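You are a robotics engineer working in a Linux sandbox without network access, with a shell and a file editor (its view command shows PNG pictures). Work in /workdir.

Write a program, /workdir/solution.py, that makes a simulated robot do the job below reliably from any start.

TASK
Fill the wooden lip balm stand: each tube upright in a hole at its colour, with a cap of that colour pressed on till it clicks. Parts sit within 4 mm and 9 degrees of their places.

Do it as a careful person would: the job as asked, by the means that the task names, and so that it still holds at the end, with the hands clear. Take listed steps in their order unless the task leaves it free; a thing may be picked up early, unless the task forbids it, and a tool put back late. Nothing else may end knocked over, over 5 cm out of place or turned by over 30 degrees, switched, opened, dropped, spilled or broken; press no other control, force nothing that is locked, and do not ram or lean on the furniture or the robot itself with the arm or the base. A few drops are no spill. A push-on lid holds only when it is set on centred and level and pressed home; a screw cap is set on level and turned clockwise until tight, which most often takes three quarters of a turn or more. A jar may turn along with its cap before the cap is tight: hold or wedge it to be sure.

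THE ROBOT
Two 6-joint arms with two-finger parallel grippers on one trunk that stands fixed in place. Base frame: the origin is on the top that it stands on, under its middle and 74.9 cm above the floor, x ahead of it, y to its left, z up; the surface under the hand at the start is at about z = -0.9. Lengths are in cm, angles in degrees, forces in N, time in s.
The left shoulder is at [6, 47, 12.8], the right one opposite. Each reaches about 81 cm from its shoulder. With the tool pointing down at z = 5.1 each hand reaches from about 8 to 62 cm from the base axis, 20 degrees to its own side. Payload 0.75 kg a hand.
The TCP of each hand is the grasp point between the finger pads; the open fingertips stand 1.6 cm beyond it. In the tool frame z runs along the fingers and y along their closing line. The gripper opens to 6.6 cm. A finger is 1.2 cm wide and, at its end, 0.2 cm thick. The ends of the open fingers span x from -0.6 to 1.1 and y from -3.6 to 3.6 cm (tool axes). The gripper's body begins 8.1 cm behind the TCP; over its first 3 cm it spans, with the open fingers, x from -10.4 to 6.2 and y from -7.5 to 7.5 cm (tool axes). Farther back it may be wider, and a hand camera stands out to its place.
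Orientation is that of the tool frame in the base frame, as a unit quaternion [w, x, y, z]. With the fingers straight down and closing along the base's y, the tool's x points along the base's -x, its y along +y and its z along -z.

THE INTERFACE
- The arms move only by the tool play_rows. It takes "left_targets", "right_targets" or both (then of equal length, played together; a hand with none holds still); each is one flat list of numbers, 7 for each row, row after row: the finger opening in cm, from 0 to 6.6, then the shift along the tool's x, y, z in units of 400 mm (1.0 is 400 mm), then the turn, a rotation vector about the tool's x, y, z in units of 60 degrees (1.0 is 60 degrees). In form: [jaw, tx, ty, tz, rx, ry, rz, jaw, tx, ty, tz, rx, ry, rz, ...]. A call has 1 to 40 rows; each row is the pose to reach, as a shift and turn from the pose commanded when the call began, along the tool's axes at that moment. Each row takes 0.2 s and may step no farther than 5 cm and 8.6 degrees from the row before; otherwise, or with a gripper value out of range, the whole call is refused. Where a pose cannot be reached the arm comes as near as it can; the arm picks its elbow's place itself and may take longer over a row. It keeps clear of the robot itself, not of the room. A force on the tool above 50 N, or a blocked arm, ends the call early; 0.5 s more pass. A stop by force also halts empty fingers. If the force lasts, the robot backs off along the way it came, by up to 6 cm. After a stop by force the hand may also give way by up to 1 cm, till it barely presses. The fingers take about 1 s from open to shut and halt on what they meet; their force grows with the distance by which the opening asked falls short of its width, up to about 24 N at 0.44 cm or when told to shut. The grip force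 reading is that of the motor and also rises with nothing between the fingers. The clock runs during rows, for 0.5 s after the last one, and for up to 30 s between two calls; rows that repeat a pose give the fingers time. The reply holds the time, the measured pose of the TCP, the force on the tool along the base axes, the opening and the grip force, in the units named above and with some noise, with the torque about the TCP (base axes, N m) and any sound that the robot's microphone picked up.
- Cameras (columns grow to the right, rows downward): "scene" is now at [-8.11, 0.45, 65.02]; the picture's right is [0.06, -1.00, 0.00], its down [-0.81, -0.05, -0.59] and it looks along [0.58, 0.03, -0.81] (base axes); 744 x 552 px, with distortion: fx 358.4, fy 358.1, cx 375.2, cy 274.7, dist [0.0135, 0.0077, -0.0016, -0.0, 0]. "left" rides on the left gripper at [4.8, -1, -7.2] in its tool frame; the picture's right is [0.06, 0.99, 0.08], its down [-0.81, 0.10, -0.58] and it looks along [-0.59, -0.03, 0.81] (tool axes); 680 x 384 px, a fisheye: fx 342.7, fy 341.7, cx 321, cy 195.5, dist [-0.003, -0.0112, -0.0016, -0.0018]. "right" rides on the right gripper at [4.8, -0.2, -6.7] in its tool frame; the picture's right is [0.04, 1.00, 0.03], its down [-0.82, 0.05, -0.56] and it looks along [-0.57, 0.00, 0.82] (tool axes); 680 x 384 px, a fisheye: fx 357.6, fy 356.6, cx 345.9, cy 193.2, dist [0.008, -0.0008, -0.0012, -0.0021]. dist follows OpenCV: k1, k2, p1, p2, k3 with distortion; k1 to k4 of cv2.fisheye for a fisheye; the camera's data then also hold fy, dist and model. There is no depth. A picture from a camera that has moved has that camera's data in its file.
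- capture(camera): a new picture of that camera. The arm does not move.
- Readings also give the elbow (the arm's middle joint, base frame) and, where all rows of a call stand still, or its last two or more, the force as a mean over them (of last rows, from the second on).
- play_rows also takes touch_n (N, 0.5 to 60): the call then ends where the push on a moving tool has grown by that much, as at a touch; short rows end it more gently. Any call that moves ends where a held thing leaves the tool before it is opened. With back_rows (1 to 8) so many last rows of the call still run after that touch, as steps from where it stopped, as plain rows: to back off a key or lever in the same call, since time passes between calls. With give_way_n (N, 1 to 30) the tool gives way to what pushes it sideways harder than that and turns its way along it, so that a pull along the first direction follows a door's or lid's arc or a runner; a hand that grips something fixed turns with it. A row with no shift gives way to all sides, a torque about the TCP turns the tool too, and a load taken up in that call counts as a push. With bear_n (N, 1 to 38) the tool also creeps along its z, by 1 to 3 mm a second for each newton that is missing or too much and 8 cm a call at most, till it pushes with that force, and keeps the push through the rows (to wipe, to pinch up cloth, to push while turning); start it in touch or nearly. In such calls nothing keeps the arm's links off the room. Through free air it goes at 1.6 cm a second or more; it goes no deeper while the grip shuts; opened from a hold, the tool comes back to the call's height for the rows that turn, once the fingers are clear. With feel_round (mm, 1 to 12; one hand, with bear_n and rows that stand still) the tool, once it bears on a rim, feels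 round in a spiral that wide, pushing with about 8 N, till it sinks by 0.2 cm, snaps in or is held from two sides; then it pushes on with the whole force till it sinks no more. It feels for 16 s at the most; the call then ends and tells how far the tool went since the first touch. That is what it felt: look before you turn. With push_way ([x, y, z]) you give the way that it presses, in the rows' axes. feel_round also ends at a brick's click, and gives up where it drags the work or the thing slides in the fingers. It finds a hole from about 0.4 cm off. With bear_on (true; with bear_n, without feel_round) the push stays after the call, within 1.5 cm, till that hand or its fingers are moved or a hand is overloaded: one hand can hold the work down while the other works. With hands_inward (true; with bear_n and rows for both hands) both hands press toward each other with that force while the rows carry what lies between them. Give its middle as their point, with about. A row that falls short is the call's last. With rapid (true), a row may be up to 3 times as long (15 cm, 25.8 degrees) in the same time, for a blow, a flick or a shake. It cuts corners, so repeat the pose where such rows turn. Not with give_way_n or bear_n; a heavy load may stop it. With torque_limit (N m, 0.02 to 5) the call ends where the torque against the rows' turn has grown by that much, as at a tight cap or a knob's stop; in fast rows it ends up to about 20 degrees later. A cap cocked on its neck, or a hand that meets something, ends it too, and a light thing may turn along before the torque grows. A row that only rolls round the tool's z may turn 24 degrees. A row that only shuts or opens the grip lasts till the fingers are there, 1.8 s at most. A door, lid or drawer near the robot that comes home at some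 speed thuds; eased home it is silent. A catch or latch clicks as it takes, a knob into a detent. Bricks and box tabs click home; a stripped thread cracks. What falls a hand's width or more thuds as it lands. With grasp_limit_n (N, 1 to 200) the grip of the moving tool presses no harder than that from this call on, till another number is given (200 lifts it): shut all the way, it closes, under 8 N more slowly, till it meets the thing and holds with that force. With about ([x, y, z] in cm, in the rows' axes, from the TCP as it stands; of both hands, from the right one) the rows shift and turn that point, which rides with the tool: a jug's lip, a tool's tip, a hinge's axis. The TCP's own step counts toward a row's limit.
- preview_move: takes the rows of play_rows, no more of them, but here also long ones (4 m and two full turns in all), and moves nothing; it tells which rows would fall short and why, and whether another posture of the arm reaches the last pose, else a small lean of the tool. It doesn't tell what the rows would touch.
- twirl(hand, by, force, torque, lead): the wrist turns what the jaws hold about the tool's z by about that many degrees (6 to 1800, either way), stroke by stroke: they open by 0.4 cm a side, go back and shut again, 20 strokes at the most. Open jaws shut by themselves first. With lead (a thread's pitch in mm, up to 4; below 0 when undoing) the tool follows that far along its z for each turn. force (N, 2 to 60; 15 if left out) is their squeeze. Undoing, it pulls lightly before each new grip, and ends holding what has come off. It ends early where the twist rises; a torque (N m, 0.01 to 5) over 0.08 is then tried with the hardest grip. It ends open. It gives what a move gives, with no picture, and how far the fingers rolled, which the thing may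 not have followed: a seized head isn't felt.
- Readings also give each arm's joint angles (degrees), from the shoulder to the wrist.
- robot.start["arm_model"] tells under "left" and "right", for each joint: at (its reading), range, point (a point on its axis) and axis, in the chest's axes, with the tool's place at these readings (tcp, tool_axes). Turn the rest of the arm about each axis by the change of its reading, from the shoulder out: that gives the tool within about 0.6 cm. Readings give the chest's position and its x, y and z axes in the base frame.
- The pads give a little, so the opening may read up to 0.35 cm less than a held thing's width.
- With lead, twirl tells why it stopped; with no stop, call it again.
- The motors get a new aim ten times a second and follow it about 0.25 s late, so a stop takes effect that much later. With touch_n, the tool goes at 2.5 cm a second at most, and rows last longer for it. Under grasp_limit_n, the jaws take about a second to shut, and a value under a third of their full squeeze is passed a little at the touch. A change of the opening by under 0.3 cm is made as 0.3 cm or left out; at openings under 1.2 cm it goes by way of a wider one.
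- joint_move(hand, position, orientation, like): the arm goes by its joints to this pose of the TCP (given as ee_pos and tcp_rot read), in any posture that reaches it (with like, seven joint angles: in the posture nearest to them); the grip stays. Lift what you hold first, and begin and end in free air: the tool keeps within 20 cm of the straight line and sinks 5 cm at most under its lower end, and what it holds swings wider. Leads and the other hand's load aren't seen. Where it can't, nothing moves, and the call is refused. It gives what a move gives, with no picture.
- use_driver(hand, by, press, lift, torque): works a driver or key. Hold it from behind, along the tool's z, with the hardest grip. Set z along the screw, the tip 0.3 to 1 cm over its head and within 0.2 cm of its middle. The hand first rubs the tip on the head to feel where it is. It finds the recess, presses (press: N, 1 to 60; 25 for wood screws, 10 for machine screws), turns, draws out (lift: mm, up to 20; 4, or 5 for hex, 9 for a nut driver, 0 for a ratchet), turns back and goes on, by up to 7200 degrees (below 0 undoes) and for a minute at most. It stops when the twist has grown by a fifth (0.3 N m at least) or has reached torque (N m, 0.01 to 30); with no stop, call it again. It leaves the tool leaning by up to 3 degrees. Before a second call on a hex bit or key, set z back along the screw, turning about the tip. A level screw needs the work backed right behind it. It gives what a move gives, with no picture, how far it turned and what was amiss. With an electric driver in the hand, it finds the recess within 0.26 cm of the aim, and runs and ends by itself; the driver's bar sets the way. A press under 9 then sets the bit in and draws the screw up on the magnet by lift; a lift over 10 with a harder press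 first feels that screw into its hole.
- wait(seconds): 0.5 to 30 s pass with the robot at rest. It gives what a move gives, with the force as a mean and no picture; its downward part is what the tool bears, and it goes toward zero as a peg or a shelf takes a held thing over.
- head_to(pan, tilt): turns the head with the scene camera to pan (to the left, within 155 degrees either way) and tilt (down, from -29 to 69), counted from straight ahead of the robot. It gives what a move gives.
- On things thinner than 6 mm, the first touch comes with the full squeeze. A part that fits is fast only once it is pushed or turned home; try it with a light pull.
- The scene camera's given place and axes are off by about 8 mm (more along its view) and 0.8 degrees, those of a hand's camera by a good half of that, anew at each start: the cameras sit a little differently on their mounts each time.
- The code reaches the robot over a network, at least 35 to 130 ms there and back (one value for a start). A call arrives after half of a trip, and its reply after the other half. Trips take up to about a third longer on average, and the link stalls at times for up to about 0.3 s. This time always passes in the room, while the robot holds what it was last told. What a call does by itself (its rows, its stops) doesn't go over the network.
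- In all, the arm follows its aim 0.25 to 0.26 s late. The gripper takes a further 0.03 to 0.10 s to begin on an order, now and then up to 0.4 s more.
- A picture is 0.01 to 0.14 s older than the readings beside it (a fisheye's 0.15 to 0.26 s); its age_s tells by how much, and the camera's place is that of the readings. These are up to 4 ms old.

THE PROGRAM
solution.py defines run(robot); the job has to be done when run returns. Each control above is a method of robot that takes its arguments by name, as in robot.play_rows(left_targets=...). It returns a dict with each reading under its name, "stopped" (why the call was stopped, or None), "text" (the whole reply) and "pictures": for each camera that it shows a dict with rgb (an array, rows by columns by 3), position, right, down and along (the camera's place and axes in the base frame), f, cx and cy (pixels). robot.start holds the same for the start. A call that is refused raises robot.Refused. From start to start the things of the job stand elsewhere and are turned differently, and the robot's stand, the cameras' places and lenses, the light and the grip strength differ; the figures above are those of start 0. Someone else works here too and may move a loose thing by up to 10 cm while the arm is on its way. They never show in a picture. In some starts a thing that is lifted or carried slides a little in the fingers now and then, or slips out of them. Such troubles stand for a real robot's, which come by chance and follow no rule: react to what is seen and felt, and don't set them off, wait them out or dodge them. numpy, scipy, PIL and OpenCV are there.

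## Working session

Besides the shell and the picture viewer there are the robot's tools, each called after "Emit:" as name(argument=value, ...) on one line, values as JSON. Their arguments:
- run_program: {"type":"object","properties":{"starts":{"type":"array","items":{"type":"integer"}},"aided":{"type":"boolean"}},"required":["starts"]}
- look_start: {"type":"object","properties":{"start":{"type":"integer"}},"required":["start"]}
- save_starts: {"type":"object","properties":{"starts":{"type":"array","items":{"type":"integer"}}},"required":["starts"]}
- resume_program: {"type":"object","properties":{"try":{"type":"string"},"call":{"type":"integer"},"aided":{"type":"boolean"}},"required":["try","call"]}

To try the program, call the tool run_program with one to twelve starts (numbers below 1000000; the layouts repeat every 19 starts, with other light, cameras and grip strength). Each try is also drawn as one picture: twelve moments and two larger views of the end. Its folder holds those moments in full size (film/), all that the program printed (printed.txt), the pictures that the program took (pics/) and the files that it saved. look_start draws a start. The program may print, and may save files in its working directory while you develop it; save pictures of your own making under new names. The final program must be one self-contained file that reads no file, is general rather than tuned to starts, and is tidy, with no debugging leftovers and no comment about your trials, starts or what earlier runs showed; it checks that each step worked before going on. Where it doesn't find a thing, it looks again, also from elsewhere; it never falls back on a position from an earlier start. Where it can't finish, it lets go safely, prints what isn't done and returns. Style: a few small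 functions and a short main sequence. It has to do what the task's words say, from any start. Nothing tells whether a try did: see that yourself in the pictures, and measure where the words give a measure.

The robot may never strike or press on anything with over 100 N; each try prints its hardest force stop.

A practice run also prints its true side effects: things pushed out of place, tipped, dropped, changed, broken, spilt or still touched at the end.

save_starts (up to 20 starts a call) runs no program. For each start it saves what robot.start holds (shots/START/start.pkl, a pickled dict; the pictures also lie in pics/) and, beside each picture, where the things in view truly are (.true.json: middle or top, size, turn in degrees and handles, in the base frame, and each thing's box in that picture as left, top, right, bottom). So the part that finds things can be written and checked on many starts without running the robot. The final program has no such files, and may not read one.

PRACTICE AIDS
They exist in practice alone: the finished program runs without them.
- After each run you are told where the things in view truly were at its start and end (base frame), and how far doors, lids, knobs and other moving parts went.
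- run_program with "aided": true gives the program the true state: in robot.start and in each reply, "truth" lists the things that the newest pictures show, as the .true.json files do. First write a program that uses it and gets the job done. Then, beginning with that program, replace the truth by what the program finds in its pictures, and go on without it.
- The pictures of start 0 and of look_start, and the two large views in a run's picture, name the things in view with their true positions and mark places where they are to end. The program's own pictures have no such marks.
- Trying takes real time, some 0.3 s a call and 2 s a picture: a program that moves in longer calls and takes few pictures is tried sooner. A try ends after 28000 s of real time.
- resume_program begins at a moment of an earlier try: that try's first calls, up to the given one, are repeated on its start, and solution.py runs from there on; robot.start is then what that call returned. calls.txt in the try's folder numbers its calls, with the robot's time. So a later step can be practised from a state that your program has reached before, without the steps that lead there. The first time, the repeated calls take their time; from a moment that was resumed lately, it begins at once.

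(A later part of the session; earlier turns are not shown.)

```bash
cd /workdir && cat src/d_hand.py src/e_parts.py
```

```text
# ---------------------------------------------------------------- the hands

# How far each joint trails its command (degrees), and how stiffly it is held (N m / rad).
PLAY = np.array([0.25, 0.55, 0.45, 0.08, 0.1, 0])
STIFFNESS = np.array([120, 255, 220, 150, 150, 100])
WIDE, AJAR, NARROW = 6.6, 3.2, 2.3


def finger_outline(opening):
    """The edges of the wide open fingers' ends in the tool frame."""
    edges = []
    for side in (-1, 1):
        corners = np.array([[1.25, 1.07, -3], [0.5, 0.16, 0], [0.5, 0, 0], [-0.5, 0, 0], [-1.5, 0.185, -4]])
        corners = (corners + [0, opening / 2, 0]) * [1, side, 1] + TIP
        for first, count in ((0, 14), (2, 8), (3, 20)):
            edges.append(line(*corners[first:first + 2][::side], count, "finger", "lit"))
    return join(edges)


def finger_corners(opening, side):
    """The corners of a finger in the tool frame: four at its tip and four near its root."""
    return TIP + np.array([[x * half, side * (opening / 2 + y), -back] for back, half, ys in
                           ((0, 0.5, (0, 0.16)), (6, 2.0, (0.28, 2.2))) for x in (-1, 1) for y in ys])


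class Arm:
    """An arm's geometry. Its angles are those of waist, shoulder, elbow and the wrist's roll, bend and spin."""

    def __init__(self, start, side):
        model, chest = start["arm_model"][side], frame(np.transpose(start["chest axes"]), start["chest position"])
        joints = apply(chest, [model["point"][1], model["point"][3], model["point"][5], model["tcp"]])
        self.shoulder, (self.upper, self.fore, self.tool) = joints[0], norm(np.diff(joints, axis=0))

    @staticmethod
    def axes(waist, shoulder=0, elbow=0, roll=0, bend=0, spin=0):
        arm, wrist = Rotation.from_euler("ZYZ", [[waist, shoulder + elbow, 0], [roll, bend, spin]], degrees=True).as_matrix()
        return arm @ wrist

    def angles(self, pose):
        span = apply(pose, -self.tool * UP) - self.shoulder
        links, reach = np.array([self.upper, self.fore]), norm(span)
        corners = np.degrees(np.arccos(np.clip((links ** 2 + reach ** 2 - links[::-1] ** 2) / (2 * links * reach), -1, 0.999)))
        arm = [heading_of(span), np.degrees(np.arccos(span[2] / reach)) - corners[0], corners.sum()]
        return np.r_[arm, Rotation.from_matrix(self.axes(*arm).T @ pose[:3, :3]).as_euler("ZYZ", degrees=True)]

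    def slopes(self, pose):
        """The tool's step for a degree of each joint."""
        angles = self.angles(pose)
        upper, fore = self.axes(*angles[:2]), self.axes(*angles[:4])
        elbow, wrist = self.shoulder + self.upper * upper[:, 2], apply(pose, -self.tool * UP)
        hinges = np.array([UP, upper[:, 1], upper[:, 1], fore[:, 2], fore[:, 1], pose[:3, 2]])
        levers = pose[:3, 3] - [self.shoulder, self.shoulder, elbow, wrist, wrist, wrist]
        return np.hstack([np.radians(np.cross(hinges, levers)), hinges]).T

    def strain(self, pose):
        """How awkward a pose is: 0 at ease, over 1 out of reach."""
        low, high = np.array([[-150, -45, 34, -135, 15, -165], [150, 75, 148, 135, 120, 165]])
        shares = (2 * self.angles(pose) - low - high) / (high - low)
        return (0.9 * shares ** 8 + 0.1 * shares ** 2).max()

    def path(self, start, goal, pace):
        """Poses along a straight line, turning the way that the joints can follow."""
        first, last, step = self.angles(start), self.angles(goal), gap(start, goal)
        count = int(max(norm(step[:3]) / pace, norm(step[3:]) / 6)) + 1
        while True:
            poses = [frame(self.axes(*first + share * (last - first)), start[:3, 3] + share * step[:3])
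                     for share in np.linspace(0, 1, count + 1)]
            if max(norm(gap(a, b)[3:]) for a, b in zip(poses, poses[1:])) < 6.2:
                return poses[1:]
            count += 1 + count // 8


class Mishap(Exception):
    """A step did not work."""


class Hand:
    """A gripper whose pose errors are learnt, in a Kalman filter, from its pictures of the stand."""

    def __init__(self, robot, side, stand):
        self.robot, self.side, self.stand, self.state = robot, side, stand, robot.start
        self.arm, self.sign = Arm(robot.start, side), 1 if side == "left" else -1
        self.aim, self.slack, self.jaw, self.clicked = self.read(), np.zeros(6), WIDE, False
        self.white = white_of(robot.start["pictures"][side]["rgb"])
        self.mount = self.told_mount = np.linalg.inv(self.read()) @ View(robot.start["pictures"][side], self.white).pose
        # Errors of the base pose, the joint zeros and the camera's turn, and the size of the kit.
        self.errors = np.r_[np.zeros(15), stand.size]
        self.doubt = spread(1.5, 1.5, 1.5, 0.4, 0.4, 1, 1.5, 1, 1, 4, 3, 3, 0.4, 0.4, 0.4, 0.03)
        self.unexplained = np.zeros(6)

    def reading(self, name):
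        return np.array(self.state[f"{self.side}_{name}"])

    def read(self):
        return frame(Rotation.from_quat(np.roll(self.reading("tcp_rot"), -1)).as_matrix(), self.reading("ee_pos"))

    def effects(self, pose):
        """How each error moves the tool at this pose."""
        return np.hstack([np.eye(6), self.arm.slopes(pose), np.vstack([np.zeros((3, 3)), pose[:3, :3]]), np.zeros((6, 1))])

    def error(self, pose):
        return self.effects(pose) @ self.errors + self.unexplained

    def pose(self):
        return nudge(self.read(), self.error(self.read()))

    def as_read(self, pose):
        return nudge(pose, -self.error(nudge(pose, -self.error(pose))))

    def fingers(self):
        return [apply(self.pose(), finger_corners(self.reading("opening"), side)) for side in (-1, 1)]

    def capture(self):
        """A picture of the arm at rest; pictures lag behind the readings."""
        time.sleep(0.3)
        return View(self.robot.capture(camera=self.side)["pictures"][self.side], self.white)

    def find_mount(self):
        """Find where the camera sits on the gripper, by its picture of the open fingers."""
        outline = finger_outline(WIDE)
        fit = fit_edges([self.capture()], lambda _, step: (outline, nudge(self.told_mount, step)),
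                        np.zeros(6), spread(0.4, 0.3, 0.5, 0.35, 0.35, 0.35), (40, 25, 12, 6, 3, 3))
        self.mount = nudge(self.told_mount, fit.values)
        return fit.matched.mean() > 0.6

    def look(self, search=False):
        """A picture with the camera's true pose; what it shows of the stand refines the errors."""
        view, stand = self.capture(), self.stand
        read = view.pose @ np.linalg.inv(self.told_mount)
        effects = np.vstack([self.effects(read), np.eye(16)[15]])
        start = expected = effects @ self.errors
        doubt = effects @ self.doubt @ effects.T + spread(0.08, 0.08, 0.08, 0.2, 0.2, 0.2, 1e-4)
        if search:
            view.pose = nudge(read, expected[:6]) @ self.mount
            seen = np.r_[search_stand(view, stand.place[2])[:4], stand.size]
            tool = stand_pose(stand.place) @ np.linalg.inv(stand_pose(seen)) @ nudge(read, expected[:6])
            start = np.r_[gap(read, tool), expected[6]]

        def model(_, values):
            return placed(stand_pose(np.r_[stand.place[:4], values[6]]), stand.outline), nudge(read, values[:6]) @ self.mount

        fit = fit_edges([view], model, expected, doubt, (20, 12, 7, 4, 3) if search else (10, 6, 3, 2), start)
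        view.stand_edges, self.unexplained = fit.matched.sum(), np.zeros(6)
        if view.stand_edges >= 40:
            gain = self.doubt @ effects.T @ np.linalg.inv(doubt)
            self.errors = self.errors + gain @ (fit.values - expected)
            self.doubt = self.doubt - gain @ (doubt - fit.covariance) @ gain.T
            self.doubt[:6, :6] += spread(0.03, 0.03, 0.03, 0.04, 0.04, 0.04)
            stand.place[4], self.unexplained = self.errors[15], (fit.values - effects @ self.errors)[:6]
        view.pose = nudge(read, self.error(read)) @ self.mount
        return view.hide(self.fingers())

    def play(self, aims):
        """Run the readings through these aims, one a row, leading each moving joint by its play."""
        origin, rows = nudge(self.aim, self.arm.slopes(self.aim) @ self.slack), []
        angles = [self.arm.angles(aim) for aim in [self.aim] * 3 + aims]
        for self.aim, earlier, now in zip(aims, angles, angles[3:]):
            self.slack = np.clip(6 * (now - earlier), -PLAY, PLAY)
            shift, spin = gap(origin, nudge(self.aim, self.arm.slopes(self.aim) @ self.slack)).reshape(2, 3) @ origin[:3, :3]
            rows += [self.jaw, *(shift / 40).tolist(), *(spin / 60).tolist()]
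        try:
            self.state = self.robot.play_rows(**{f"{self.side}_targets": rows})
        except self.robot.Refused as refusal:
            self.aim, self.slack = origin, np.zeros(6)
            raise Mishap(refusal) from None
        self.clicked |= bool(re.search("heard:.*(snap|click)", self.state["text"]))
        if self.state["stopped"]:
            self.aim = self.read()
            raise Mishap(self.state["stopped"])

    def move(self, *poses, pace=3.0):
        """Go through free air along straight lines, and come to rest gently."""
        aims = [self.aim]
        for pose in poses:
            aims += self.arm.path(aims[-1], self.as_read(pose), pace)
        aims[-1:] = [nudge(aims[-1], share * gap(aims[-1], aims[-2])) for share in (0.3, 0, 0, 0, 0)]
        for first in range(1, len(aims), 40):
            self.play(aims[first:first + 40])
        self.aim = self.read()
        if norm(gap(self.aim, aims[-1])[:3]) > 2:
            raise Mishap("the arm falls short")

    def aloft(self, pose):
        return shifted(pose, max(self.stand.place[2] + 12 - pose[2, 3], 0) * UP)

    def travel(self, pose):
        """Rise clear of everything, cross over and come down to a pose."""
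        self.move(self.aloft(self.pose()), self.aloft(pose), pose)

    def steering(self, pose, point):
        """The steps of the tool, and the moves of a point of it, for a degree of shoulder, roll and bend."""
        slopes = self.arm.slopes(self.as_read(pose))[:, [1, 3, 4]]
        return slopes, slopes[:3].T + np.cross(np.radians(slopes[3:].T), pose[:3, :3] @ point)

    def above(self, pose, height, point=TIP):
        """The pose from which lowering a point of the tool by this height ends in the given pose."""
        slopes, moves = self.steering(pose, point)
        axes = turn(slopes[3:] @ np.linalg.solve(moves.T, height * UP)) @ pose[:3, :3]
        return frame(axes, apply(pose, point) + height * UP - axes @ point)

    def steer(self, point, goal, within):
        """Turn those of shoulder, roll and bend that are farther off than within, to take a point of the tool to a goal.

        Joints stick and then jump, so the fewer of them move, the straighter the tool goes.
        """
        slopes, moves = self.steering(self.pose(), point)
        turns = np.linalg.solve(moves.T, goal - apply(self.pose(), point))
        turns *= abs(turns) * norm(moves) > within
        if turns.any():
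            self.play([nudge(self.aim, slopes @ np.clip(0.85 * turns, -2, 2))])
        return turns.any()

    def line_up(self, point, goal):
        """Trim the wrist until the shoulder alone can lower a point of the tool onto a goal."""
        for within in np.linspace(0.03, 0.07, 20):
            if not self.steer(point, goal, [np.inf, within, within]):
                break

    def lower(self, point, goal, step):
        """Ease a point of the tool down to a goal, or until it touches something. Gives the height that is left."""
        free = self.reading("contact_force")[2]
        for _ in range(40):
            height, lag = apply(self.pose(), point)[2] - goal[2], self.read()[2, 3] - self.aim[2, 3]
            if height < 0.1 or lag > 1.4 or (lag > 0.1 and self.reading("contact_force")[2] - free > 4):
                break
            self.steer(point, goal + max(height - step, 0) * UP, [0, 0.12, 0.12])
        return height

    def push(self, start, force):
        """Lead the aim beyond a pose in touch so that the soft joints press straight down with this force."""
        slopes = self.arm.slopes(start)
        torques = -force * np.degrees(slopes[2]) / 100
        aims = self.arm.path(self.aim, nudge(start, slopes @ np.degrees(torques / STIFFNESS)), 0.5)
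        self.play(aims + aims[-1:])

    def relax(self):
        self.push(self.read(), 0)

    def holds(self):
        return self.jaw == 0 and self.reading("opening") > 0.8

    def grip(self, opening):
        self.jaw = opening
        self.play([self.aim] * 3)
        return self.reading("opening")


# ---------------------------------------------------------------- tubes and caps

# A part's pose has its origin in the middle of its top and its z up its axis.
# Its kind is "tube", "cap" or "hole"; a sunk tube has its foot hidden in a hole.
Part = namedtuple("Part", "kind colour pose size sunk", defaults=[True])


def spine(part, shares):
    """Points on a part's axis, from its top (0) to its foot (1)."""
    return apply(part.pose, np.multiply.outer(shares, -LENGTH[part.kind] * part.size * UP))


def middle(part):
    return spine(part, 0.5)


def centred(part, axes, point):
    return part._replace(pose=frame(axes, point + axes[:, 2] * LENGTH[part.kind] * part.size / 2))


def ring(part, share, radius):
    return arc(spine(part, share), part.pose[:3, 2], part.pose[:3, 0], radius * part.size, np.arange(0, 360, 20), "", "").points


def hull(part, margin):
    spare = margin / LENGTH[part.kind]
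    return np.vstack([ring(part, share, RADIUS[part.kind] + margin) for share in (-spare, 1 + spare)])


def flanks(eye, radius, top, bottom, count, inside):
    """The two sides of an upright cylinder between two depths."""
    half_angle, edges = np.degrees(np.arccos(radius / max(norm(eye[:2]), 1.5 * radius))), []
    for side in (-1, 1):
        rib = turn((heading_of(eye) + side * half_angle) * UP)[:, 0] * radius
        edges.append(line(*[rib - bottom * UP, rib - top * UP][::side], count, inside, "beside " + inside))
    return join(edges)


def rim(eye, radius, depth, inside, upper, near=True, count=13):
    """The near or far half of an upright cylinder's upper or lower rim."""
    facing = unit(eye * [1, 1, 0]) * (1 if near else -1)
    return arc(-depth * UP, -UP if upper == near else UP, facing, radius, np.linspace(-70, 70, count), inside, "beside " + inside)


def part_outline(part, eye):
    pose = frame(part.pose[:3, :3] * part.size, part.pose[:3, 3])
    eye, colour, length = local(part.pose, eye) / part.size, part.colour + " part", LENGTH[part.kind]
    if part.kind == "hole":
        return placed(pose, arc(0, UP, [1, 0, 0], HOLE_RADIUS, np.arange(0, 360, 12), "hole", "wood"))
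    if part.kind == "cap":
        radius = RADIUS["cap"]
        return placed(pose, join([rim(eye, radius - CAP_BEVEL, 0, colour, upper=True, near=eye[2] < 0),
                                  flanks(eye, radius, CAP_BEVEL, length, 12, colour),
                                  rim(eye, radius, length, colour, upper=False, near=eye[2] > -length)]))
    radius, (top, bottom) = RADIUS["tube"], WRAP_SPAN
    edges = [arc(0, UP, [1, 0, 0], BALM_RADIUS, np.arange(0, 360, 18), colour, "grey") if unit(eye)[2] > 0.2 else
             rim(eye, NECK_RADIUS, 0, "white", upper=True, near=eye[2] < 0, count=20),
             flanks(eye, NECK_RADIUS, 0.15, NECK_LENGTH - 0.2, 9, "white"),
             rim(eye, radius, top, colour, upper=True), flanks(eye, radius, top, 4, 10, colour)]
    if not part.sunk:
        edges += [flanks(eye, radius, 4, bottom, 6, colour), rim(eye, radius, bottom, colour, upper=False),
                  flanks(eye, radius, bottom, length, 4, "white"), rim(eye, radius, length, "white", upper=False, near=eye[2] > -length)]
    return placed(pose, join(edges))


# A part as found, and for each view the share of its outline that is confirmed; the evidence sums this up over the views.
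Match = namedtuple("Match", "part shown share evidence")


def judge(part, views, matched):
    """White edges may have white behind them, so only the coloured ones count against a part where they are missing."""
    outlines = [part_outline(part, view.eye) for view in views]
    due = matched | [(outline.inside != "white") & (view.sample(view.hidden == 0, view.project(outline.points)) == 1)
                     for view, outline in zip(views, outlines)]
    return Match(part, matched.mean(1), matched.sum() / (due.sum() + 5), 2 * matched.sum() - due.sum())


def fit_parts(views, parts, doubts, reaches, drift=0.05):
    """Match parts to the views. The doubts are those of each one's place and tilt; all cameras but the first may drift."""
    count = len(parts)

    def moved(values):
        return [centred(part, turn(step[3:]) @ part.pose[:3, :3], middle(part) + step[:3])
                for part, step in zip(parts, values[:6 * count].reshape(-1, 6))]

    def model(view, values):
        camera = shifted(view.pose, np.r_[0, 0, 0, values[6 * count:]].reshape(-1, 3)[views.index(view)])
        return join([part_outline(part, camera[:3, 3]) for part in moved(values)]), camera

    covariance = spread(*[np.repeat(doubt, 3) for doubt in doubts], np.full(3 * len(views) - 3, drift))
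    fit = fit_edges(views, model, np.zeros(len(covariance)), covariance, reaches)
    ends = np.cumsum([len(part_outline(part, views[0].eye).points) for part in parts])
    return [judge(part, views, matched) for part, matched in zip(moved(fit.values), np.split(fit.matched, ends[:-1], axis=1))]
```

```bash
cd /workdir && cat src/f_find.py src/g_plan.py
```

```text
# ---------------------------------------------------------------- finding loose parts

def loose_colour(view, stand, colour):
    """The pixels of a colour that belong neither to the stand nor to what is set in it."""
    known = [hull(part, 0.25) for part in stand.parts.values()]
    known += [stand.point(label_corners(hole)) for hole in range(8) if stand.colours[hole] == colour]
    top = view.cover(stand.corners(BLOCKS[0])[1::2])
    cover = view.cover(stand.corners(BLOCKS[0])) - top + sum(map(view.cover, known))
    cover = cv2.dilate(cover, np.ones((5, 5)))
    if colour == "mango" and top.any():
        cover += cv2.dilate(top, np.ones((5, 5))) * (view.strengths[colour] < np.median(view.strengths[colour][top > 0]) + 0.4)
    return view.masks[colour + " part"] * (cover + view.hidden == 0)


def spot_parts(view, stand):
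    """The loose parts in a picture, roughly: standing tubes as such, and every other patch of colour as a cap."""
    tops = stand.point(grid(np.arange(-21, 20.5, 0.25), np.arange(-50, 50, 0.25), 3.45))
    facing = unit((view.eye - tops) * [1, 1, 0]) * RADIUS["tube"]
    balm, (neck, *wraps) = view.project(tops), [view.project(tops + facing - depth * UP) for depth in (0.7, 2.2, 3.3, 4.4)]
    middles = {"tube": tops - LENGTH["tube"] / 2 * UP, "cap": np.dstack([tops[..., :2], stand.ground(tops) + 0.85])}
    low, light = view.project(middles["cap"]), view.light
    bright = view.sample(light, neck) > view.sample(light, wraps[0])

    def smooth(plan, width):
        return cv2.GaussianBlur(plan, (0, 0), width)

    def tube_score(mask):
        wrap_share = np.mean([smooth(view.sample(mask, pixels), 1) for pixels in wraps], axis=0)
        return smooth(wrap_share ** 2 * view.sample(mask, balm) * view.sample(view.masks["white"], neck) * bright, 1.3)

    def cap_score(mask):
        plan = view.sample(mask, low)
        return smooth(plan, 2.6) - cv2.blur(plan, (33, 33)) - 0.22

    parts = []
    for colour in HUES:
        mask = loose_colour(view, stand, colour)
        for kind, rate in (("tube", tube_score), ("cap", cap_score)):
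            for _ in range(4):
                score = rate(mask)
                if score.max() < 0.17:
                    break
                parts.append(centred(Part(kind, colour, None, stand.size), np.eye(3), middles[kind].reshape(-1, 3)[score.argmax()]))
                mask = mask * (1 - view.cover(hull(parts[-1], 0.5)))
    return parts


def search_part(views, part, shifts):
    """The evidence for a part at the best of these shifts, and the part shifted there."""
    evidence = 0
    for view in views:
        outline = part_outline(part, view.eye)
        pixels, normals = view.project(shifts[:, None] + outline.points), view.normals(outline, view.pose)
        for name in set(outline.inside):
            own = outline.inside == name
            inner, outer = pixels[:, own] - 3 * normals[own], pixels[:, own] + 3 * normals[own]
            contrast = norm(view.sample(view.tones, inner) - view.sample(view.tones, outer))
            votes = view.sample(view.masks[name], inner) * np.minimum(contrast / 0.3, 1) - 0.45
            evidence = evidence + (votes * (view.sample(view.hidden, inner) == 0)).sum(1)
    return evidence.max(), part._replace(pose=shifted(part.pose, shifts[evidence.argmax()]))


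def likeliest(views, parts, shifts):
    return [part for _, part in sorted((search_part(views, part, shifts) for part in parts), key=lambda found: -found[0])]


def find_lump(views, rough, stand):
    """The middle and the long axis of the lump of a colour that all views agree on near a rough part."""
    steps = np.arange(-4.5, 4.6, 0.25)
    points = grid(steps, steps, steps + 1) + middle(rough)
    solid = points[..., 2] > stand.ground(points)
    for view in views:
        sure, maybe = [cv2.morphologyEx(mask, cv2.MORPH_CLOSE, np.ones((7, 7))) for mask in
                       (loose_colour(view, stand, rough.colour), view.masks[rough.colour + " part"] + view.hidden)]
        pixels = view.project(points).reshape(len(steps), -1, 2)
        solid = solid * view.sample(np.maximum(sure, 0.55 * (maybe > 0)), pixels).reshape(solid.shape)
    density = ndimage.gaussian_filter(solid, 1.6)
    peak = (density * np.exp(-(norm(points - middle(rough)) / 7) ** 2)).argmax()
    if density.flat[peak] < 0.2:
        raise Mishap("the part is gone")
    lumps = ndimage.label(density > 0.55 * density.flat[peak])[0]
    lump = points[lumps == lumps.flat[peak]]
    return points.reshape(-1, 3)[peak], lump.mean(0), np.linalg.eigh(np.cov(lump.T))[1][:, 2]


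def mouth_evidence(cap, view):
    """How much a view speaks for a cap's being this way round: its open end is darker inside than at the lip."""
    cap = fit_parts([view], [cap], [(0.15, 2)], (5, 3))[0].part
    eye, steps = unit(view.eye - middle(cap)) @ cap.pose[:3, :3], np.linspace(-0.75, 0.75, 21)
    disc = cloud(steps, steps, 0)
    pixels = view.project(disc @ cap.pose[:3, :3].T + spine(cap, float(eye[2] < 0)))
    light, own = view.sample(view.light, pixels), view.sample(view.masks[cap.colour + " part"], pixels) > 0.9
    lip, inside = light[own & (norm(disc) < 0.72) & (disc @ eye < 0)], light[own & (norm(disc) < 0.5)]
    if abs(eye[2]) < 0.3 or min(len(lip), len(inside)) < 10:
        return 0
    return (0.3 * np.sign(eye[2]) - eye[2]) * (np.percentile(lip, 92) - np.percentile(inside, 15) - 0.32)


def screened(view, stand, point):
    """The view without what the stand, its parts and the tray hide near a point."""
    nearer = [part for part in stand.parts.values() if norm((middle(part) - view.eye)[:2]) < norm((point - view.eye)[:2]) - 1]
    return view.hide(stand.screens(view.eye, point) + [hull(part, 0.1) for part in nearer])


def recognise(views, rough, stand):
    """The part that close views from several sides show near a rough one, in whatever posture."""
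    peak, centre, axis = find_lump(views, rough, stand)
    tube, cap = rough._replace(kind="tube", sunk=False), rough._replace(kind="cap")
    guesses = [rough, centred(tube._replace(sunk=True), np.eye(3), centre)]
    guesses += [centred(tube, axes_along(way), centre + slide * way) for way in (axis, -axis) for slide in (-0.4, 0.35, 1.1)]
    guesses += [centred(cap, axes_along(way), peak) for way in [UP] + [turn(h * UP)[:, 0] for h in range(0, 180, 30)]]
    matches = [fit_parts(views, [guess], [(0.5, 15)], (14, 9, 6, 4, 3), drift=0.12)[0] for guess in guesses]
    part, _, share, _ = max(matches, key=lambda match: match.evidence)
    TRACE("recognise", part.kind, part.colour, stand.within(middle(part)), round(tilt_of(part.pose[:3, 2])), round(share, 2))
    if share < 0.6:
        raise Mishap("the part cannot be made out")
    way = -1 if part.kind == "cap" and sum(mouth_evidence(part, view) for view in views) < 0 else 1
    return centred(part, axes_along(way * part.pose[:3, 2]), middle(part))


# ---------------------------------------------------------------- choosing a grip

HEADINGS = range(-180, 180, 15)
LEVEL_WAYS = turn(np.outer(HEADINGS, UP))[:, :, 0]
# A hold is the fingers' lean against a part's axis, and their distance from its top.
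HOLDS = {"tube": np.array([[lean, depth] for lean in range(-175, 180, 10) for depth in (2.1, 3.1, 4.2, 5.2)]),
         "cap": np.array([[lean, 0.9 - 0.42 * np.cos(np.radians(lean))] for lean in range(-180, 180, 5)])}
# At these leans the hand's camera sees the seat, and the fingers can press.
SEAT_LEANS = {"tube": (15, 45), "cap": (15, 40)}
BODY = np.vstack([cloud(np.linspace(-10.4, 6.2, 12), (-3, -1, 1, 3), (-8.1, -11)), cloud((3.6, 5, 6.2), (-2, 0, 2), -7),
                  cloud((-3, 0, 3), np.linspace(-7.5, 7.5, 11), (-8.1, -11)), cloud((-5, 0, 5), (-4, 0, 4), (-15, -19, -23))])

# The tool's pose in a part's frame for picking it up, its pose for putting it down, and where the part then is.
Plan = namedtuple("Plan", "pick put goal")


def gripper_points(opening):
    corners = np.array([finger_corners(opening, side) for side in (-1, 1)])
    return np.vstack([np.linspace(corners[:, :4], corners[:, 4:], 9).reshape(-1, 3), BODY])


def grip_on(heading, lean, depth):
    axes = tool_axes(heading, lean)
    return frame(axes, -depth * UP - axes @ (TIP - (0.6 if 0 <= lean <= 35 else 0.3) * UP))


GRIPS = {kind: np.array([[grip_on(heading, *hold) for heading in HEADINGS] for hold in holds]) for kind, holds in HOLDS.items()}


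def crowding(stand, points, others):
    """How near some points come to the blocks and to other parts; infinite if they run into one."""
    room = np.r_[stand.distances(points + 0.3 * UP).min(0), cdist(points, others).min(initial=9) - RADIUS["cap"]]
    return np.exp(-room / 0.35).sum() if room.min() > 0.05 else np.inf


def trouble(hand, pose, opening, others):
    """How strained and how cramped the hand is in a pose; infinite if it cannot be there."""
    strain = max(hand.arm.strain(pose), hand.arm.strain(hand.aloft(pose)))
    return strain + crowding(hand.stand, apply(pose, gripper_points(opening)), others) if strain < 1 else np.inf


def blocking(stand, point, eye, others):
    """How much is in the way from a point to an eye, from 0 to 1."""
    return min(crowding(stand, point + np.outer(np.arange(1.5, 12, 0.5), unit(eye - point)), others), 1)


def view_poses(hand, point, others):
    """Poses from which the hand's camera has a clear view of a point, each from another side."""
    options, poses = [], []
    for heading, lean, distance in cloud(range(-180, 180, 20), (-15, 0, 15, 25), (16, 21)):
        axes = tool_axes(heading, lean)
        back = -axes @ hand.mount[:3, 2]
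        pose = frame(axes, point + distance * back - axes @ hand.mount[:3, 3])
        blocked = blocking(hand.stand, point, point + back, others)
        options.append((trouble(hand, shifted(pose, -UP), WIDE, others) + blocked + distance / 25 + abs(lean - 5) / 100, back, pose))
    for _ in range(3):
        cost, taken, pose = min(options, key=lambda option: option[0])
        poses += [pose] * bool(cost < np.inf)
        options = [(cost + 3 * max(back @ taken - 0.5, 0), back, pose) for cost, back, pose in options]
    return sorted(poses, key=lambda pose: hand.arm.angles(pose)[5])


def handling(hand, kind, pose, others, wanted=True):
    """The trouble of each wanted grip, by hold and heading, on a part in a pose."""
    tools = pose @ GRIPS[kind]
    steep = (tools[..., 2, 2] < -0.5) & (abs(tools[..., 2, 1]) < 0.55) & np.reshape(wanted, (-1, 1))
    costs = np.full(steep.shape, np.inf)
    costs[steep] = [trouble(hand, tool, NARROW, others) + 3 * tool[2, 1] ** 2 for tool in tools[steep]]
    return costs


def seating(hand, kind, goal, others):
    """The trouble of each grip for setting a part into the stand; the hand had best come from its own side."""
    (leans, depths), (least, most) = HOLDS[kind].T, SEAT_LEANS[kind]
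    costs = handling(hand, kind, goal, others, (least <= leans) & (leans <= most) & (depths < 3.5))
    return costs + (((leans - 20) / 60) ** 2 + depths / 2)[:, None] + (wrap(np.add(HEADINGS, 60 * hand.sign)) / 120) ** 2


def rest_spots(hand, others):
    """The two roomiest places on the hand's side of the board."""
    spots = hand.stand.point(cloud((-2, 4, 11, 14), np.multiply((20, 26, 32), hand.sign), -STAND_HEIGHT))
    room = np.minimum(cdist(spots[:, :2], others[:, :2]).min(1, initial=6), hand.stand.distances(spots)[:, :2].min(1))
    return spots[np.argsort(-room, kind="stable")[:2]]


def choose_plan(hand, part, goal, others, daring):
    """The next move that brings a part toward its goal; None if it cannot be gripped.

    Where one grip won't do, the part rests on the board in between: upright, lying or on its head.
    The more daring, the more the choice among the grips is left to chance.
    """
    picks = handling(hand, part.kind, part.pose, others)
    picks += daring * np.random.random(picks.shape)
    goals, puts = [goal], [seating(hand, part.kind, goal, others[norm(others[:, :2] - goal[:2, 3]) > 1])]
    for ways in ([UP], LEVEL_WAYS[::2], [-UP], []):
        totals = np.min(puts, axis=2) + picks.min(1)
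        if totals.min() < np.inf:
            best, hold = np.unravel_index(totals.argmin(), totals.shape)
            grips = GRIPS[part.kind][hold]
            return Plan(grips[picks[hold].argmin()], goals[best] @ grips[puts[best][hold].argmin()], goals[best])
        onward = np.min(puts, axis=(0, 2))
        for spot, way in product(rest_spots(hand, others), ways if picks.min() < np.inf else []):
            half = LENGTH[part.kind] / 2 if way[2] else RADIUS[part.kind]
            goals.append(centred(part, axes_along(way), spot + half * part.size * UP).pose)
            costs = handling(hand, part.kind, goals[-1], others)
            puts.append(costs + (costs.min(1) + onward).min())
    return None


def watch_pose(watcher, work, point, others):
    """A pose from which a hand's camera sees the other hand work at a point, from the side and clear of it."""
    worker = np.vstack([apply(work, gripper_points(AJAR)) + rise * UP for rise in (0, 3, 6, 9)])
    options = []
    for distance, heading in product((12, 14, 16, 19, 23), range(35, 116, 10)):
        axes = tool_axes(-heading * watcher.sign, 45)
        pose = frame(axes, np.r_[point[:2] - distance * unit(axes[:2, 2]), watcher.stand.place[2] + 9.5])
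        if watcher.arm.strain(pose) < 1 and cdist(apply(pose, gripper_points(WIDE)), worker).min() > 3.5:
            blocked = blocking(watcher.stand, point, apply(pose, watcher.mount[:3, 3]), others)
            options.append((blocked + distance / 12 + abs(heading - 45) / 200, pose))
    if not options:
        raise Mishap("there is no room to watch")
    return min(options, key=lambda option: option[0])[1]
```

```bash
cd /workdir && cat src/h_job.py
```

```text
# ---------------------------------------------------------------- fetching a part

def look_around(hand, point, others):
    """Pictures of a point from several sides."""
    hand.jaw, views = WIDE, []
    for pose in view_poses(hand, point, others):
        hand.travel(pose)
        views.append(screened(hand.look(), hand.stand, point))
    if len(views) < 2:
        raise Mishap("the place is out of reach")
    return views


def come_down(hand, pose, height, beyond=0.0):
    """Lower the fingertips from a height to a pose, or farther, until they touch. Gives the height that is left."""
    hand.travel(hand.above(pose, height))
    hand.line_up(TIP, apply(pose, TIP) + (height - 1) * UP)
    return hand.lower(TIP, apply(pose, TIP) - beyond * UP, step=0.5)


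def let_go(hand):
    hand.relax()
    hand.grip(AJAR)
    hand.move(shifted(hand.pose(), 4.5 * UP), pace=1.2)


def pick_up(hand, part, grip, others):
    """Grip a part after a last, close look and lift it. Gives the part in the tool frame."""
    pose = part.pose @ grip
    hand.jaw = AJAR if trouble(hand, pose, AJAR, others) < trouble(hand, pose, NARROW, others) + 0.3 else NARROW
    height = hull(part, 0)[:, 2].max() - apply(pose, TIP)[2] + 1.5
    hand.travel(hand.above(pose, height))
    part, _, share, _ = fit_parts([screened(hand.look(), hand.stand, middle(part))], [part], [(0.3, 1)], (14, 8, 4, 3))[0]
    TRACE("close", hand.jaw, gap(pose, part.pose @ grip), round(share, 2))
    if share < 0.4:
        raise Mishap("the part has moved")
    goal = apply(part.pose @ grip, TIP)
    hand.line_up(TIP, goal + (height - 1.5) * UP)
    if hand.lower(TIP, goal, step=0.7) > 0.35:
        raise Mishap("the fingers are blocked")
    if abs(hand.grip(0) - 2 * RADIUS[part.kind] * part.size + 0.1) > 0.3:
        hand.grip(NARROW)
        raise Mishap("the grip missed")
    held = part._replace(pose=np.linalg.inv(hand.pose()) @ part.pose, sunk=False)
    TRACE("gripped", hand.reading("opening"), middle(held), held.pose[:3, 2])
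    hand.move(shifted(hand.pose(), 2.5 * UP), pace=0.6)
    return centred(held, axes_along(held.pose[:3, 2] * [1, 0, 1]), middle(held) * [1, 0, 1])


def roll_free(hand, part, others):
    """Lay the closed fingertips on a part that is hemmed in, and draw it toward the open."""
    stand, top = hand.stand, np.r_[middle(part)[:2], hull(part, 0)[:, 2].max()]
    walls = BLOCKS[:, 1, 2] > stand.within(middle(part))[2] - 0.3

    def room(way):
        points = spine(part, [0.1, 0.3, 0.5, 0.7, 0.9]) + way
        free = min(stand.distances(points)[:, walls].min(), cdist(points, others).min(initial=9) - RADIUS["cap"])
        return free - 0.3 * abs(way @ part.pose[:3, 2])

    way = max(LEVEL_WAYS, key=room)
    poses = [frame(axes, top - axes @ TIP) for axes in (tool_axes(*pair) for pair in product(HEADINGS, range(-30, 41, 10)))]
    costs = [trouble(hand, pose, 0, others) - abs(pose[:3, 0] @ way) for pose in poses]
    if min(costs) == np.inf:
        raise Mishap(f"the {part.kind} cannot be reached")
    TRACE("roll", way, min(costs))
    hand.jaw = 0
    come_down(hand, poses[np.argmin(costs)], 2, beyond=0.5)
    hand.play(hand.arm.path(hand.aim, shifted(hand.aim, 2.2 * way + 0.4 * UP), 0.25))


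def fetch(hand, rough, kind, goal, others, daring):
    """Get a part into the hand so that it can go to its goal, turning it over on the board if need be."""
    for _ in range(7):
        part = recognise(look_around(hand, middle(rough), others), rough, hand.stand)
        if part.kind != kind:
            raise Mishap(f"that is no {kind}")
        plan = choose_plan(hand, part, goal, others, daring)
        if plan is None:
            roll_free(hand, part, others)
            rough = part
            continue
        TRACE("plan", round(tilt_of(part.pose[:3, 2])), "to", round(tilt_of(plan.goal[:3, 2])), hand.stand.within(plan.goal[:3, 3]), "lean", round(tilt_of(-plan.pick[:3, 2])), hand.arm.angles(part.pose @ plan.pick).round(), hand.arm.angles(plan.put).round())
        held = pick_up(hand, part, plan.pick, others)
        if plan.goal is goal:
            return held, plan.put
        come_down(hand, plan.put, 1.5, beyond=1.5)
        let_go(hand)
        rough = held._replace(pose=plan.goal)
    raise Mishap(f"the {kind} does not come upright")


# ---------------------------------------------------------------- seating a part

def sight(hand, watcher, held, seat):
    """Measure the held part, in the tool frame, and its seat with both hands' cameras."""
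    views = [screened(view, hand.stand, spine(seat, 0) + UP) for view in (hand.look(), watcher.look().hide(hand.fingers()))]
    tool, steps = hand.pose(), np.arange(-1.8, 1.9, 0.12)
    part = held._replace(pose=tool @ held.pose)
    doubts = [(0.25, 4), (0.12, 1) if seat.kind == "tube" else (0.05, 0.1)]
    seen, target = fit_parts(views, [part, seat], doubts, (10, 6, 4, 3))
    if seen.share < 0.7:
        slid = [centred(part, turn(angle * tool[:3, 1]) @ part.pose[:3, :3], middle(part)) for angle in range(-42, 43, 6)]
        for guess in likeliest(views, slid, cloud(steps, 0, steps) @ tool[:3, :3].T)[:3]:
            other = fit_parts(views, [guess, seat], doubts, (10, 6, 4, 3))
            TRACE("other", seen.evidence, other[0].evidence)
            seen, target = other if other[0].evidence > seen.evidence + 12 else (seen, target)
    TRACE("sight", spine(seen.part, 1) - spine(target.part, 0), local(tool, spine(seen.part, 1)) - spine(held, 1), np.degrees(seen.part.pose[:2, 2]), seen.shown, target.shown, round(seen.share, 2), round(target.share, 2))
    if seen.shown.min() < 0.15 or seen.share < 0.45 or target.shown.max() < 0.3:
        raise Mishap(f"the {held.kind} or its seat cannot be made out")
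    return seen.part._replace(pose=np.linalg.inv(tool) @ seen.part.pose), target.part


def over(hand, held, seat, axes, height):
    """The tool's pose, near these axes, from which a part's foot comes down this far and enters its seat upright."""
    foot, axes = spine(held, 1), turn(np.degrees(np.cross(axes @ held.pose[:3, 2], UP))) @ axes
    pose = hand.above(frame(axes, spine(seat, 0) - 0.7 * UP - axes @ foot), height + 0.7, foot)
    if hand.arm.strain(pose) > 1.5 or hand.stand.distances(apply(pose, BODY))[:, 0].min() < 5:
        raise Mishap(f"the {held.kind} has turned too far in the fingers")
    return pose


def mate(hand, watcher, held, seat, axes):
    """Line the held part up with its seat and lower it nearly home."""
    hand.travel(over(hand, held, seat, axes, 1.7))
    for _ in range(5):
        held, seat = sight(hand, watcher, held, seat)
        start = over(hand, held, seat, axes, 1.3)
        if norm(gap(hand.pose(), start)[3:]) > 3 or norm(gap(hand.pose(), start)[:2]) > 0.7:
            hand.move(start, pace=0.6)
        hand.lower(spine(held, 1), spine(seat, 0) + 0.55 * UP, step=0.5)
        held, seat = sight(hand, watcher, held, seat)
        foot, mouth, depth = spine(held, 1), spine(seat, 0), OVERLAP[held.kind] * held.size
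        hand.line_up(foot, mouth)
        TRACE("lined", apply(hand.pose(), foot) - mouth)
        entered = hand.lower(foot, mouth - 0.5 * UP, step=0.25) < 0.1
        if entered and hand.lower(foot, mouth - (depth - 0.15) * UP, step=0.5) < depth - 0.8 or hand.clicked:
            return
        TRACE("stalled", apply(hand.pose(), foot) - mouth, hand.reading("contact_force"))
        hand.move(over(hand, held, seat, axes, 1.3), pace=0.5)
    raise Mishap(f"the {held.kind} does not go in")


def press(hand, most):
    """Press down harder and harder until the cap clicks or the fingers slide."""
    start = hand.read()
    with suppress(Mishap):
        for force in range(6, most + 1, 4):
            if hand.clicked or start[2, 3] - hand.read()[2, 3] > 0.7:
                break
            hand.push(start, force)
            TRACE("press", force, hand.reading("contact_force"), gap(start, hand.read())[:3], hand.clicked)


def press_top(hand, cap, others):
    """Press a cap home with the closed fingertips on its top."""
    corner = TIP + [0.35, 0, 0]
    poses = [frame(axes, spine(cap, 0) - axes @ corner) for axes in (tool_axes(*pair) for pair in product(HEADINGS, (5, 15, 25)))]
    hand.jaw = 0
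    if come_down(hand, min(poses, key=lambda pose: trouble(hand, shifted(pose, UP), 0, others) + pose[2, 2]), 1.5, beyond=0.8) < 0.2:
        raise Mishap("the fingertips missed the cap")
    press(hand, 42)
    hand.relax()


def seated(views, part):
    """The part as the views show it in its place; None if it isn't there."""
    seen = fit_parts(views, [part], [(0.15, 2)], (8, 5, 3))[0]
    step = gap(part.pose, seen.part.pose)
    TRACE("seated", step, seen.shown, round(seen.share, 2))
    return seen.part if seen.share > 0.6 and norm(step[:3]) < 0.45 and norm(step[3:5]) < 8 else None


# ---------------------------------------------------------------- the job

# Where the left hand looks from: its place from the stand's middle, its heading and its lean.
STAND_VIEWS = (([-8, 5, 17], 0, 0), ([-6, 6, 9], -45, 20), ([1, 10, 9], -85, 25), ([-2, 22, 13], -80, 15))
SEARCH_VIEWS = (([9, 13, 12], -100, 10), ([-7, 10, 12], -80, 0), ([0, 28, 19], 0, 0), ([-4, 22, 19], -170, -5))
PARKED = ([-5, 27, 20], -45, 10)


def station(hand, place, heading, lean):
    return frame(tool_axes(heading * hand.sign, lean), hand.stand.place[:3] + np.multiply(place, [1, hand.sign, 1]))


def park(hand):
    hand.travel(station(hand, *PARKED))


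class Bench:
    """The robot with what it knows of its work."""

    def __init__(self, robot):
        self.robot, self.white = robot, white_of(robot.start["pictures"]["scene"]["rgb"])
        self.stand = Stand(View(robot.start["pictures"]["scene"], self.white))
        self.hands = [Hand(robot, side, self.stand) for side in ("left", "right")]
        self.camera_error, self.loose, self.visited, self.unsure = np.zeros(6), [], [], set()

    def scene(self):
        view = View(self.robot.capture(camera="scene")["pictures"]["scene"], self.white)
        view.pose = nudge(view.pose, self.camera_error)
        return view

    def calibrate(self):
        """Bring both hands and the scene camera into agreement on where the stand is."""
        park(self.hands[0])
        for hand in self.hands[::-1]:
            for index, where in enumerate(STAND_VIEWS):
                hand.move(station(hand, *where))
                if index == 0:
                    TRACE("mount", hand.find_mount())
                TRACE("edges", hand.look(search=index == 0).stand_edges, self.stand.size)
            park(hand)
        view, outline = self.scene(), placed(stand_pose(self.stand.place), self.stand.outline)
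        self.camera_error = fit_edges([view], lambda _, step: (outline, nudge(view.pose, step)),
                                      np.zeros(6), spread(1.5, 1, 1.5, 0.6, 0.6, 0.6), (4, 3, 2)).values

    def sightings(self):
        """The loose parts that the scene camera sees, then those that each hand sees from one place after another."""
        self.loose = spot_parts(self.scene(), self.stand)
        TRACE("loose", "".join(p.colour[0].upper() if p.kind == "tube" else p.colour[0] for p in self.loose))
        yield self.loose
        for where, hand in product(SEARCH_VIEWS, self.hands):
            hand.jaw = WIDE
            hand.travel(station(hand, *where))
            view = hand.look()
            park(hand)
            yield spot_parts(view, self.stand)

    def visits(self, part):
        return sum(norm(middle(part) - point) < 2 and colour == part.colour for colour, point in self.visited)

    def find(self, kind, colour):
        """The loose part that is most likely of this kind and colour. What has fallen onto the stand is taken first."""
        def rank(part):
            x, y, _ = self.stand.within(middle(part))
            astray = kind == "tube" and part.kind == "cap" and any(norm(middle(part) - point) < 1 for point in self.cap_places)
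            return self.visits(part) + 0.3 * (part.kind != kind) + 2 * astray - 0.6 * (abs(x) < 6 and abs(y) < 11) + abs(y) / 100

        parts = []
        for seen in self.sightings():
            parts = sorted(parts + [part for part in seen if part.colour == colour], key=rank)
            if parts and rank(parts[0]) < 1.4:
                break
        if not parts:
            raise Mishap(f"no loose {colour} {kind} is in sight")
        point = middle(parts[0])
        self.visited.append((colour, point))
        # A fallen tube may have been spotted as several caps.
        self.loose = [part for part in self.loose if part.colour != colour
                      or norm(middle(part) - point) > (3.5 if (kind, part.kind) == ("tube", "cap") else 1)]
        return parts[0]

    def others(self):
        """Points along the axes of all parts but the one last found."""
        return np.reshape([spine(part, np.linspace(0.08, 0.9, 7) if part.kind == "tube" else np.full(7, 0.35))
                           for part in self.loose + list(self.stand.parts.values())], (-1, 3))

    def nearest(self, part):
        """The two hands, first the one on a part's side."""
        return self.hands[::1 if self.stand.within(middle(part))[1] > 0 else -1]


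def places(stand, kind, hole):
    """The seat of a hole's tube or cap, and that part as it is to sit there."""
    seat = stand.parts["tube", hole] if kind == "cap" else Part("hole", "", frame(np.eye(3), stand.point(HOLES[hole])), stand.size)
    top = spine(seat, 0) + (LENGTH[kind] - OVERLAP[kind]) * stand.size * UP
    return seat, Part(kind, stand.colours[hole], frame(np.eye(3), top), stand.size)


def bring(bench, kind, hole):
    """Fetch a tube or a cap and set it in its place. Gives the part as it is then seen there, or None."""
    seat, goal = places(bench.stand, kind, hole)
    rough = bench.find(kind, goal.colour)
    (hand, watcher), others = bench.nearest(rough), bench.others()
    held, put = fetch(hand, rough, kind, goal.pose, others, daring=min(bench.visits(rough) - 1, 2))
    hand.clicked = False
    hand.move(hand.aloft(hand.pose()))
    watcher.travel(watch_pose(watcher, put, spine(seat, 0), others))
    bench.unsure.add((kind, hole))
    mate(hand, watcher, held, seat, put[:3, :3])
    if kind == "cap":
        press(hand, 34)
    let_go(hand)
    views = [screened(view, bench.stand, spine(goal, 0)) for view in (watcher.look(), hand.look())]
    return seated(views, goal) if kind == "tube" or hand.clicked else None


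def inspect(bench, kind, hole):
    """See whether a part has got to its place after all, and press a cap home. Gives the part, or None."""
    _, goal = places(bench.stand, kind, hole)
    hand, others = bench.nearest(goal)[0], bench.others()
    part = seated(look_around(hand, spine(goal, 0.2), others), goal)
    if part and kind == "cap":
        hand.clicked = False
        press_top(hand, part, others)
    bench.unsure.discard((kind, hole))
    return part


def withdraw(bench, hand):
    """Set down what the hand still holds, and park it."""
    if hand.holds():
        others = bench.others()
        spot = rest_spots(hand, others)[0] + 3.5 * UP
        poses = [frame(axes, spot - axes @ TIP) for axes in turn(np.outer(HEADINGS, UP)) @ hand.pose()[:3, :3]]
        come_down(hand, min(poses, key=lambda pose: trouble(hand, pose, AJAR, others)), 3, beyond=3.3)
        let_go(hand)
    park(hand)


def fit_part(bench, kind, hole):
    """One attempt to get a tube or a cap into its place."""
    TRACE("=====", kind, hole)
    try:
        part = (inspect if (kind, hole) in bench.unsure else bring)(bench, kind, hole)
        if part:
            bench.stand.parts[kind, hole] = part
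    except Mishap as mishap:
        print(f"{kind} {hole + 1}: {mishap}")
    for hand in sorted(bench.hands, key=Hand.holds):
        for _ in range(3):
            with suppress(Mishap):
                withdraw(bench, hand)
                break


def run(robot):
    bench = Bench(robot)
    bench.calibrate()
    done = bench.stand.parts
    bench.cap_places = [middle(part) for part in next(bench.sightings()) if part.kind == "cap"]
    for kind, _, hole, _ in product(("tube", "cap"), range(3), range(8), range(5)):
        if (kind, hole) not in done and (kind == "tube" or ("tube", hole) in done):
            fit_part(bench, kind, hole)
    missing = [f"{kind} {hole + 1}" for kind, hole in product(("tube", "cap"), range(8)) if (kind, hole) not in done]
    print("Not done: " + ", ".join(missing) if missing else "All eight tubes are in the stand and capped.")
```

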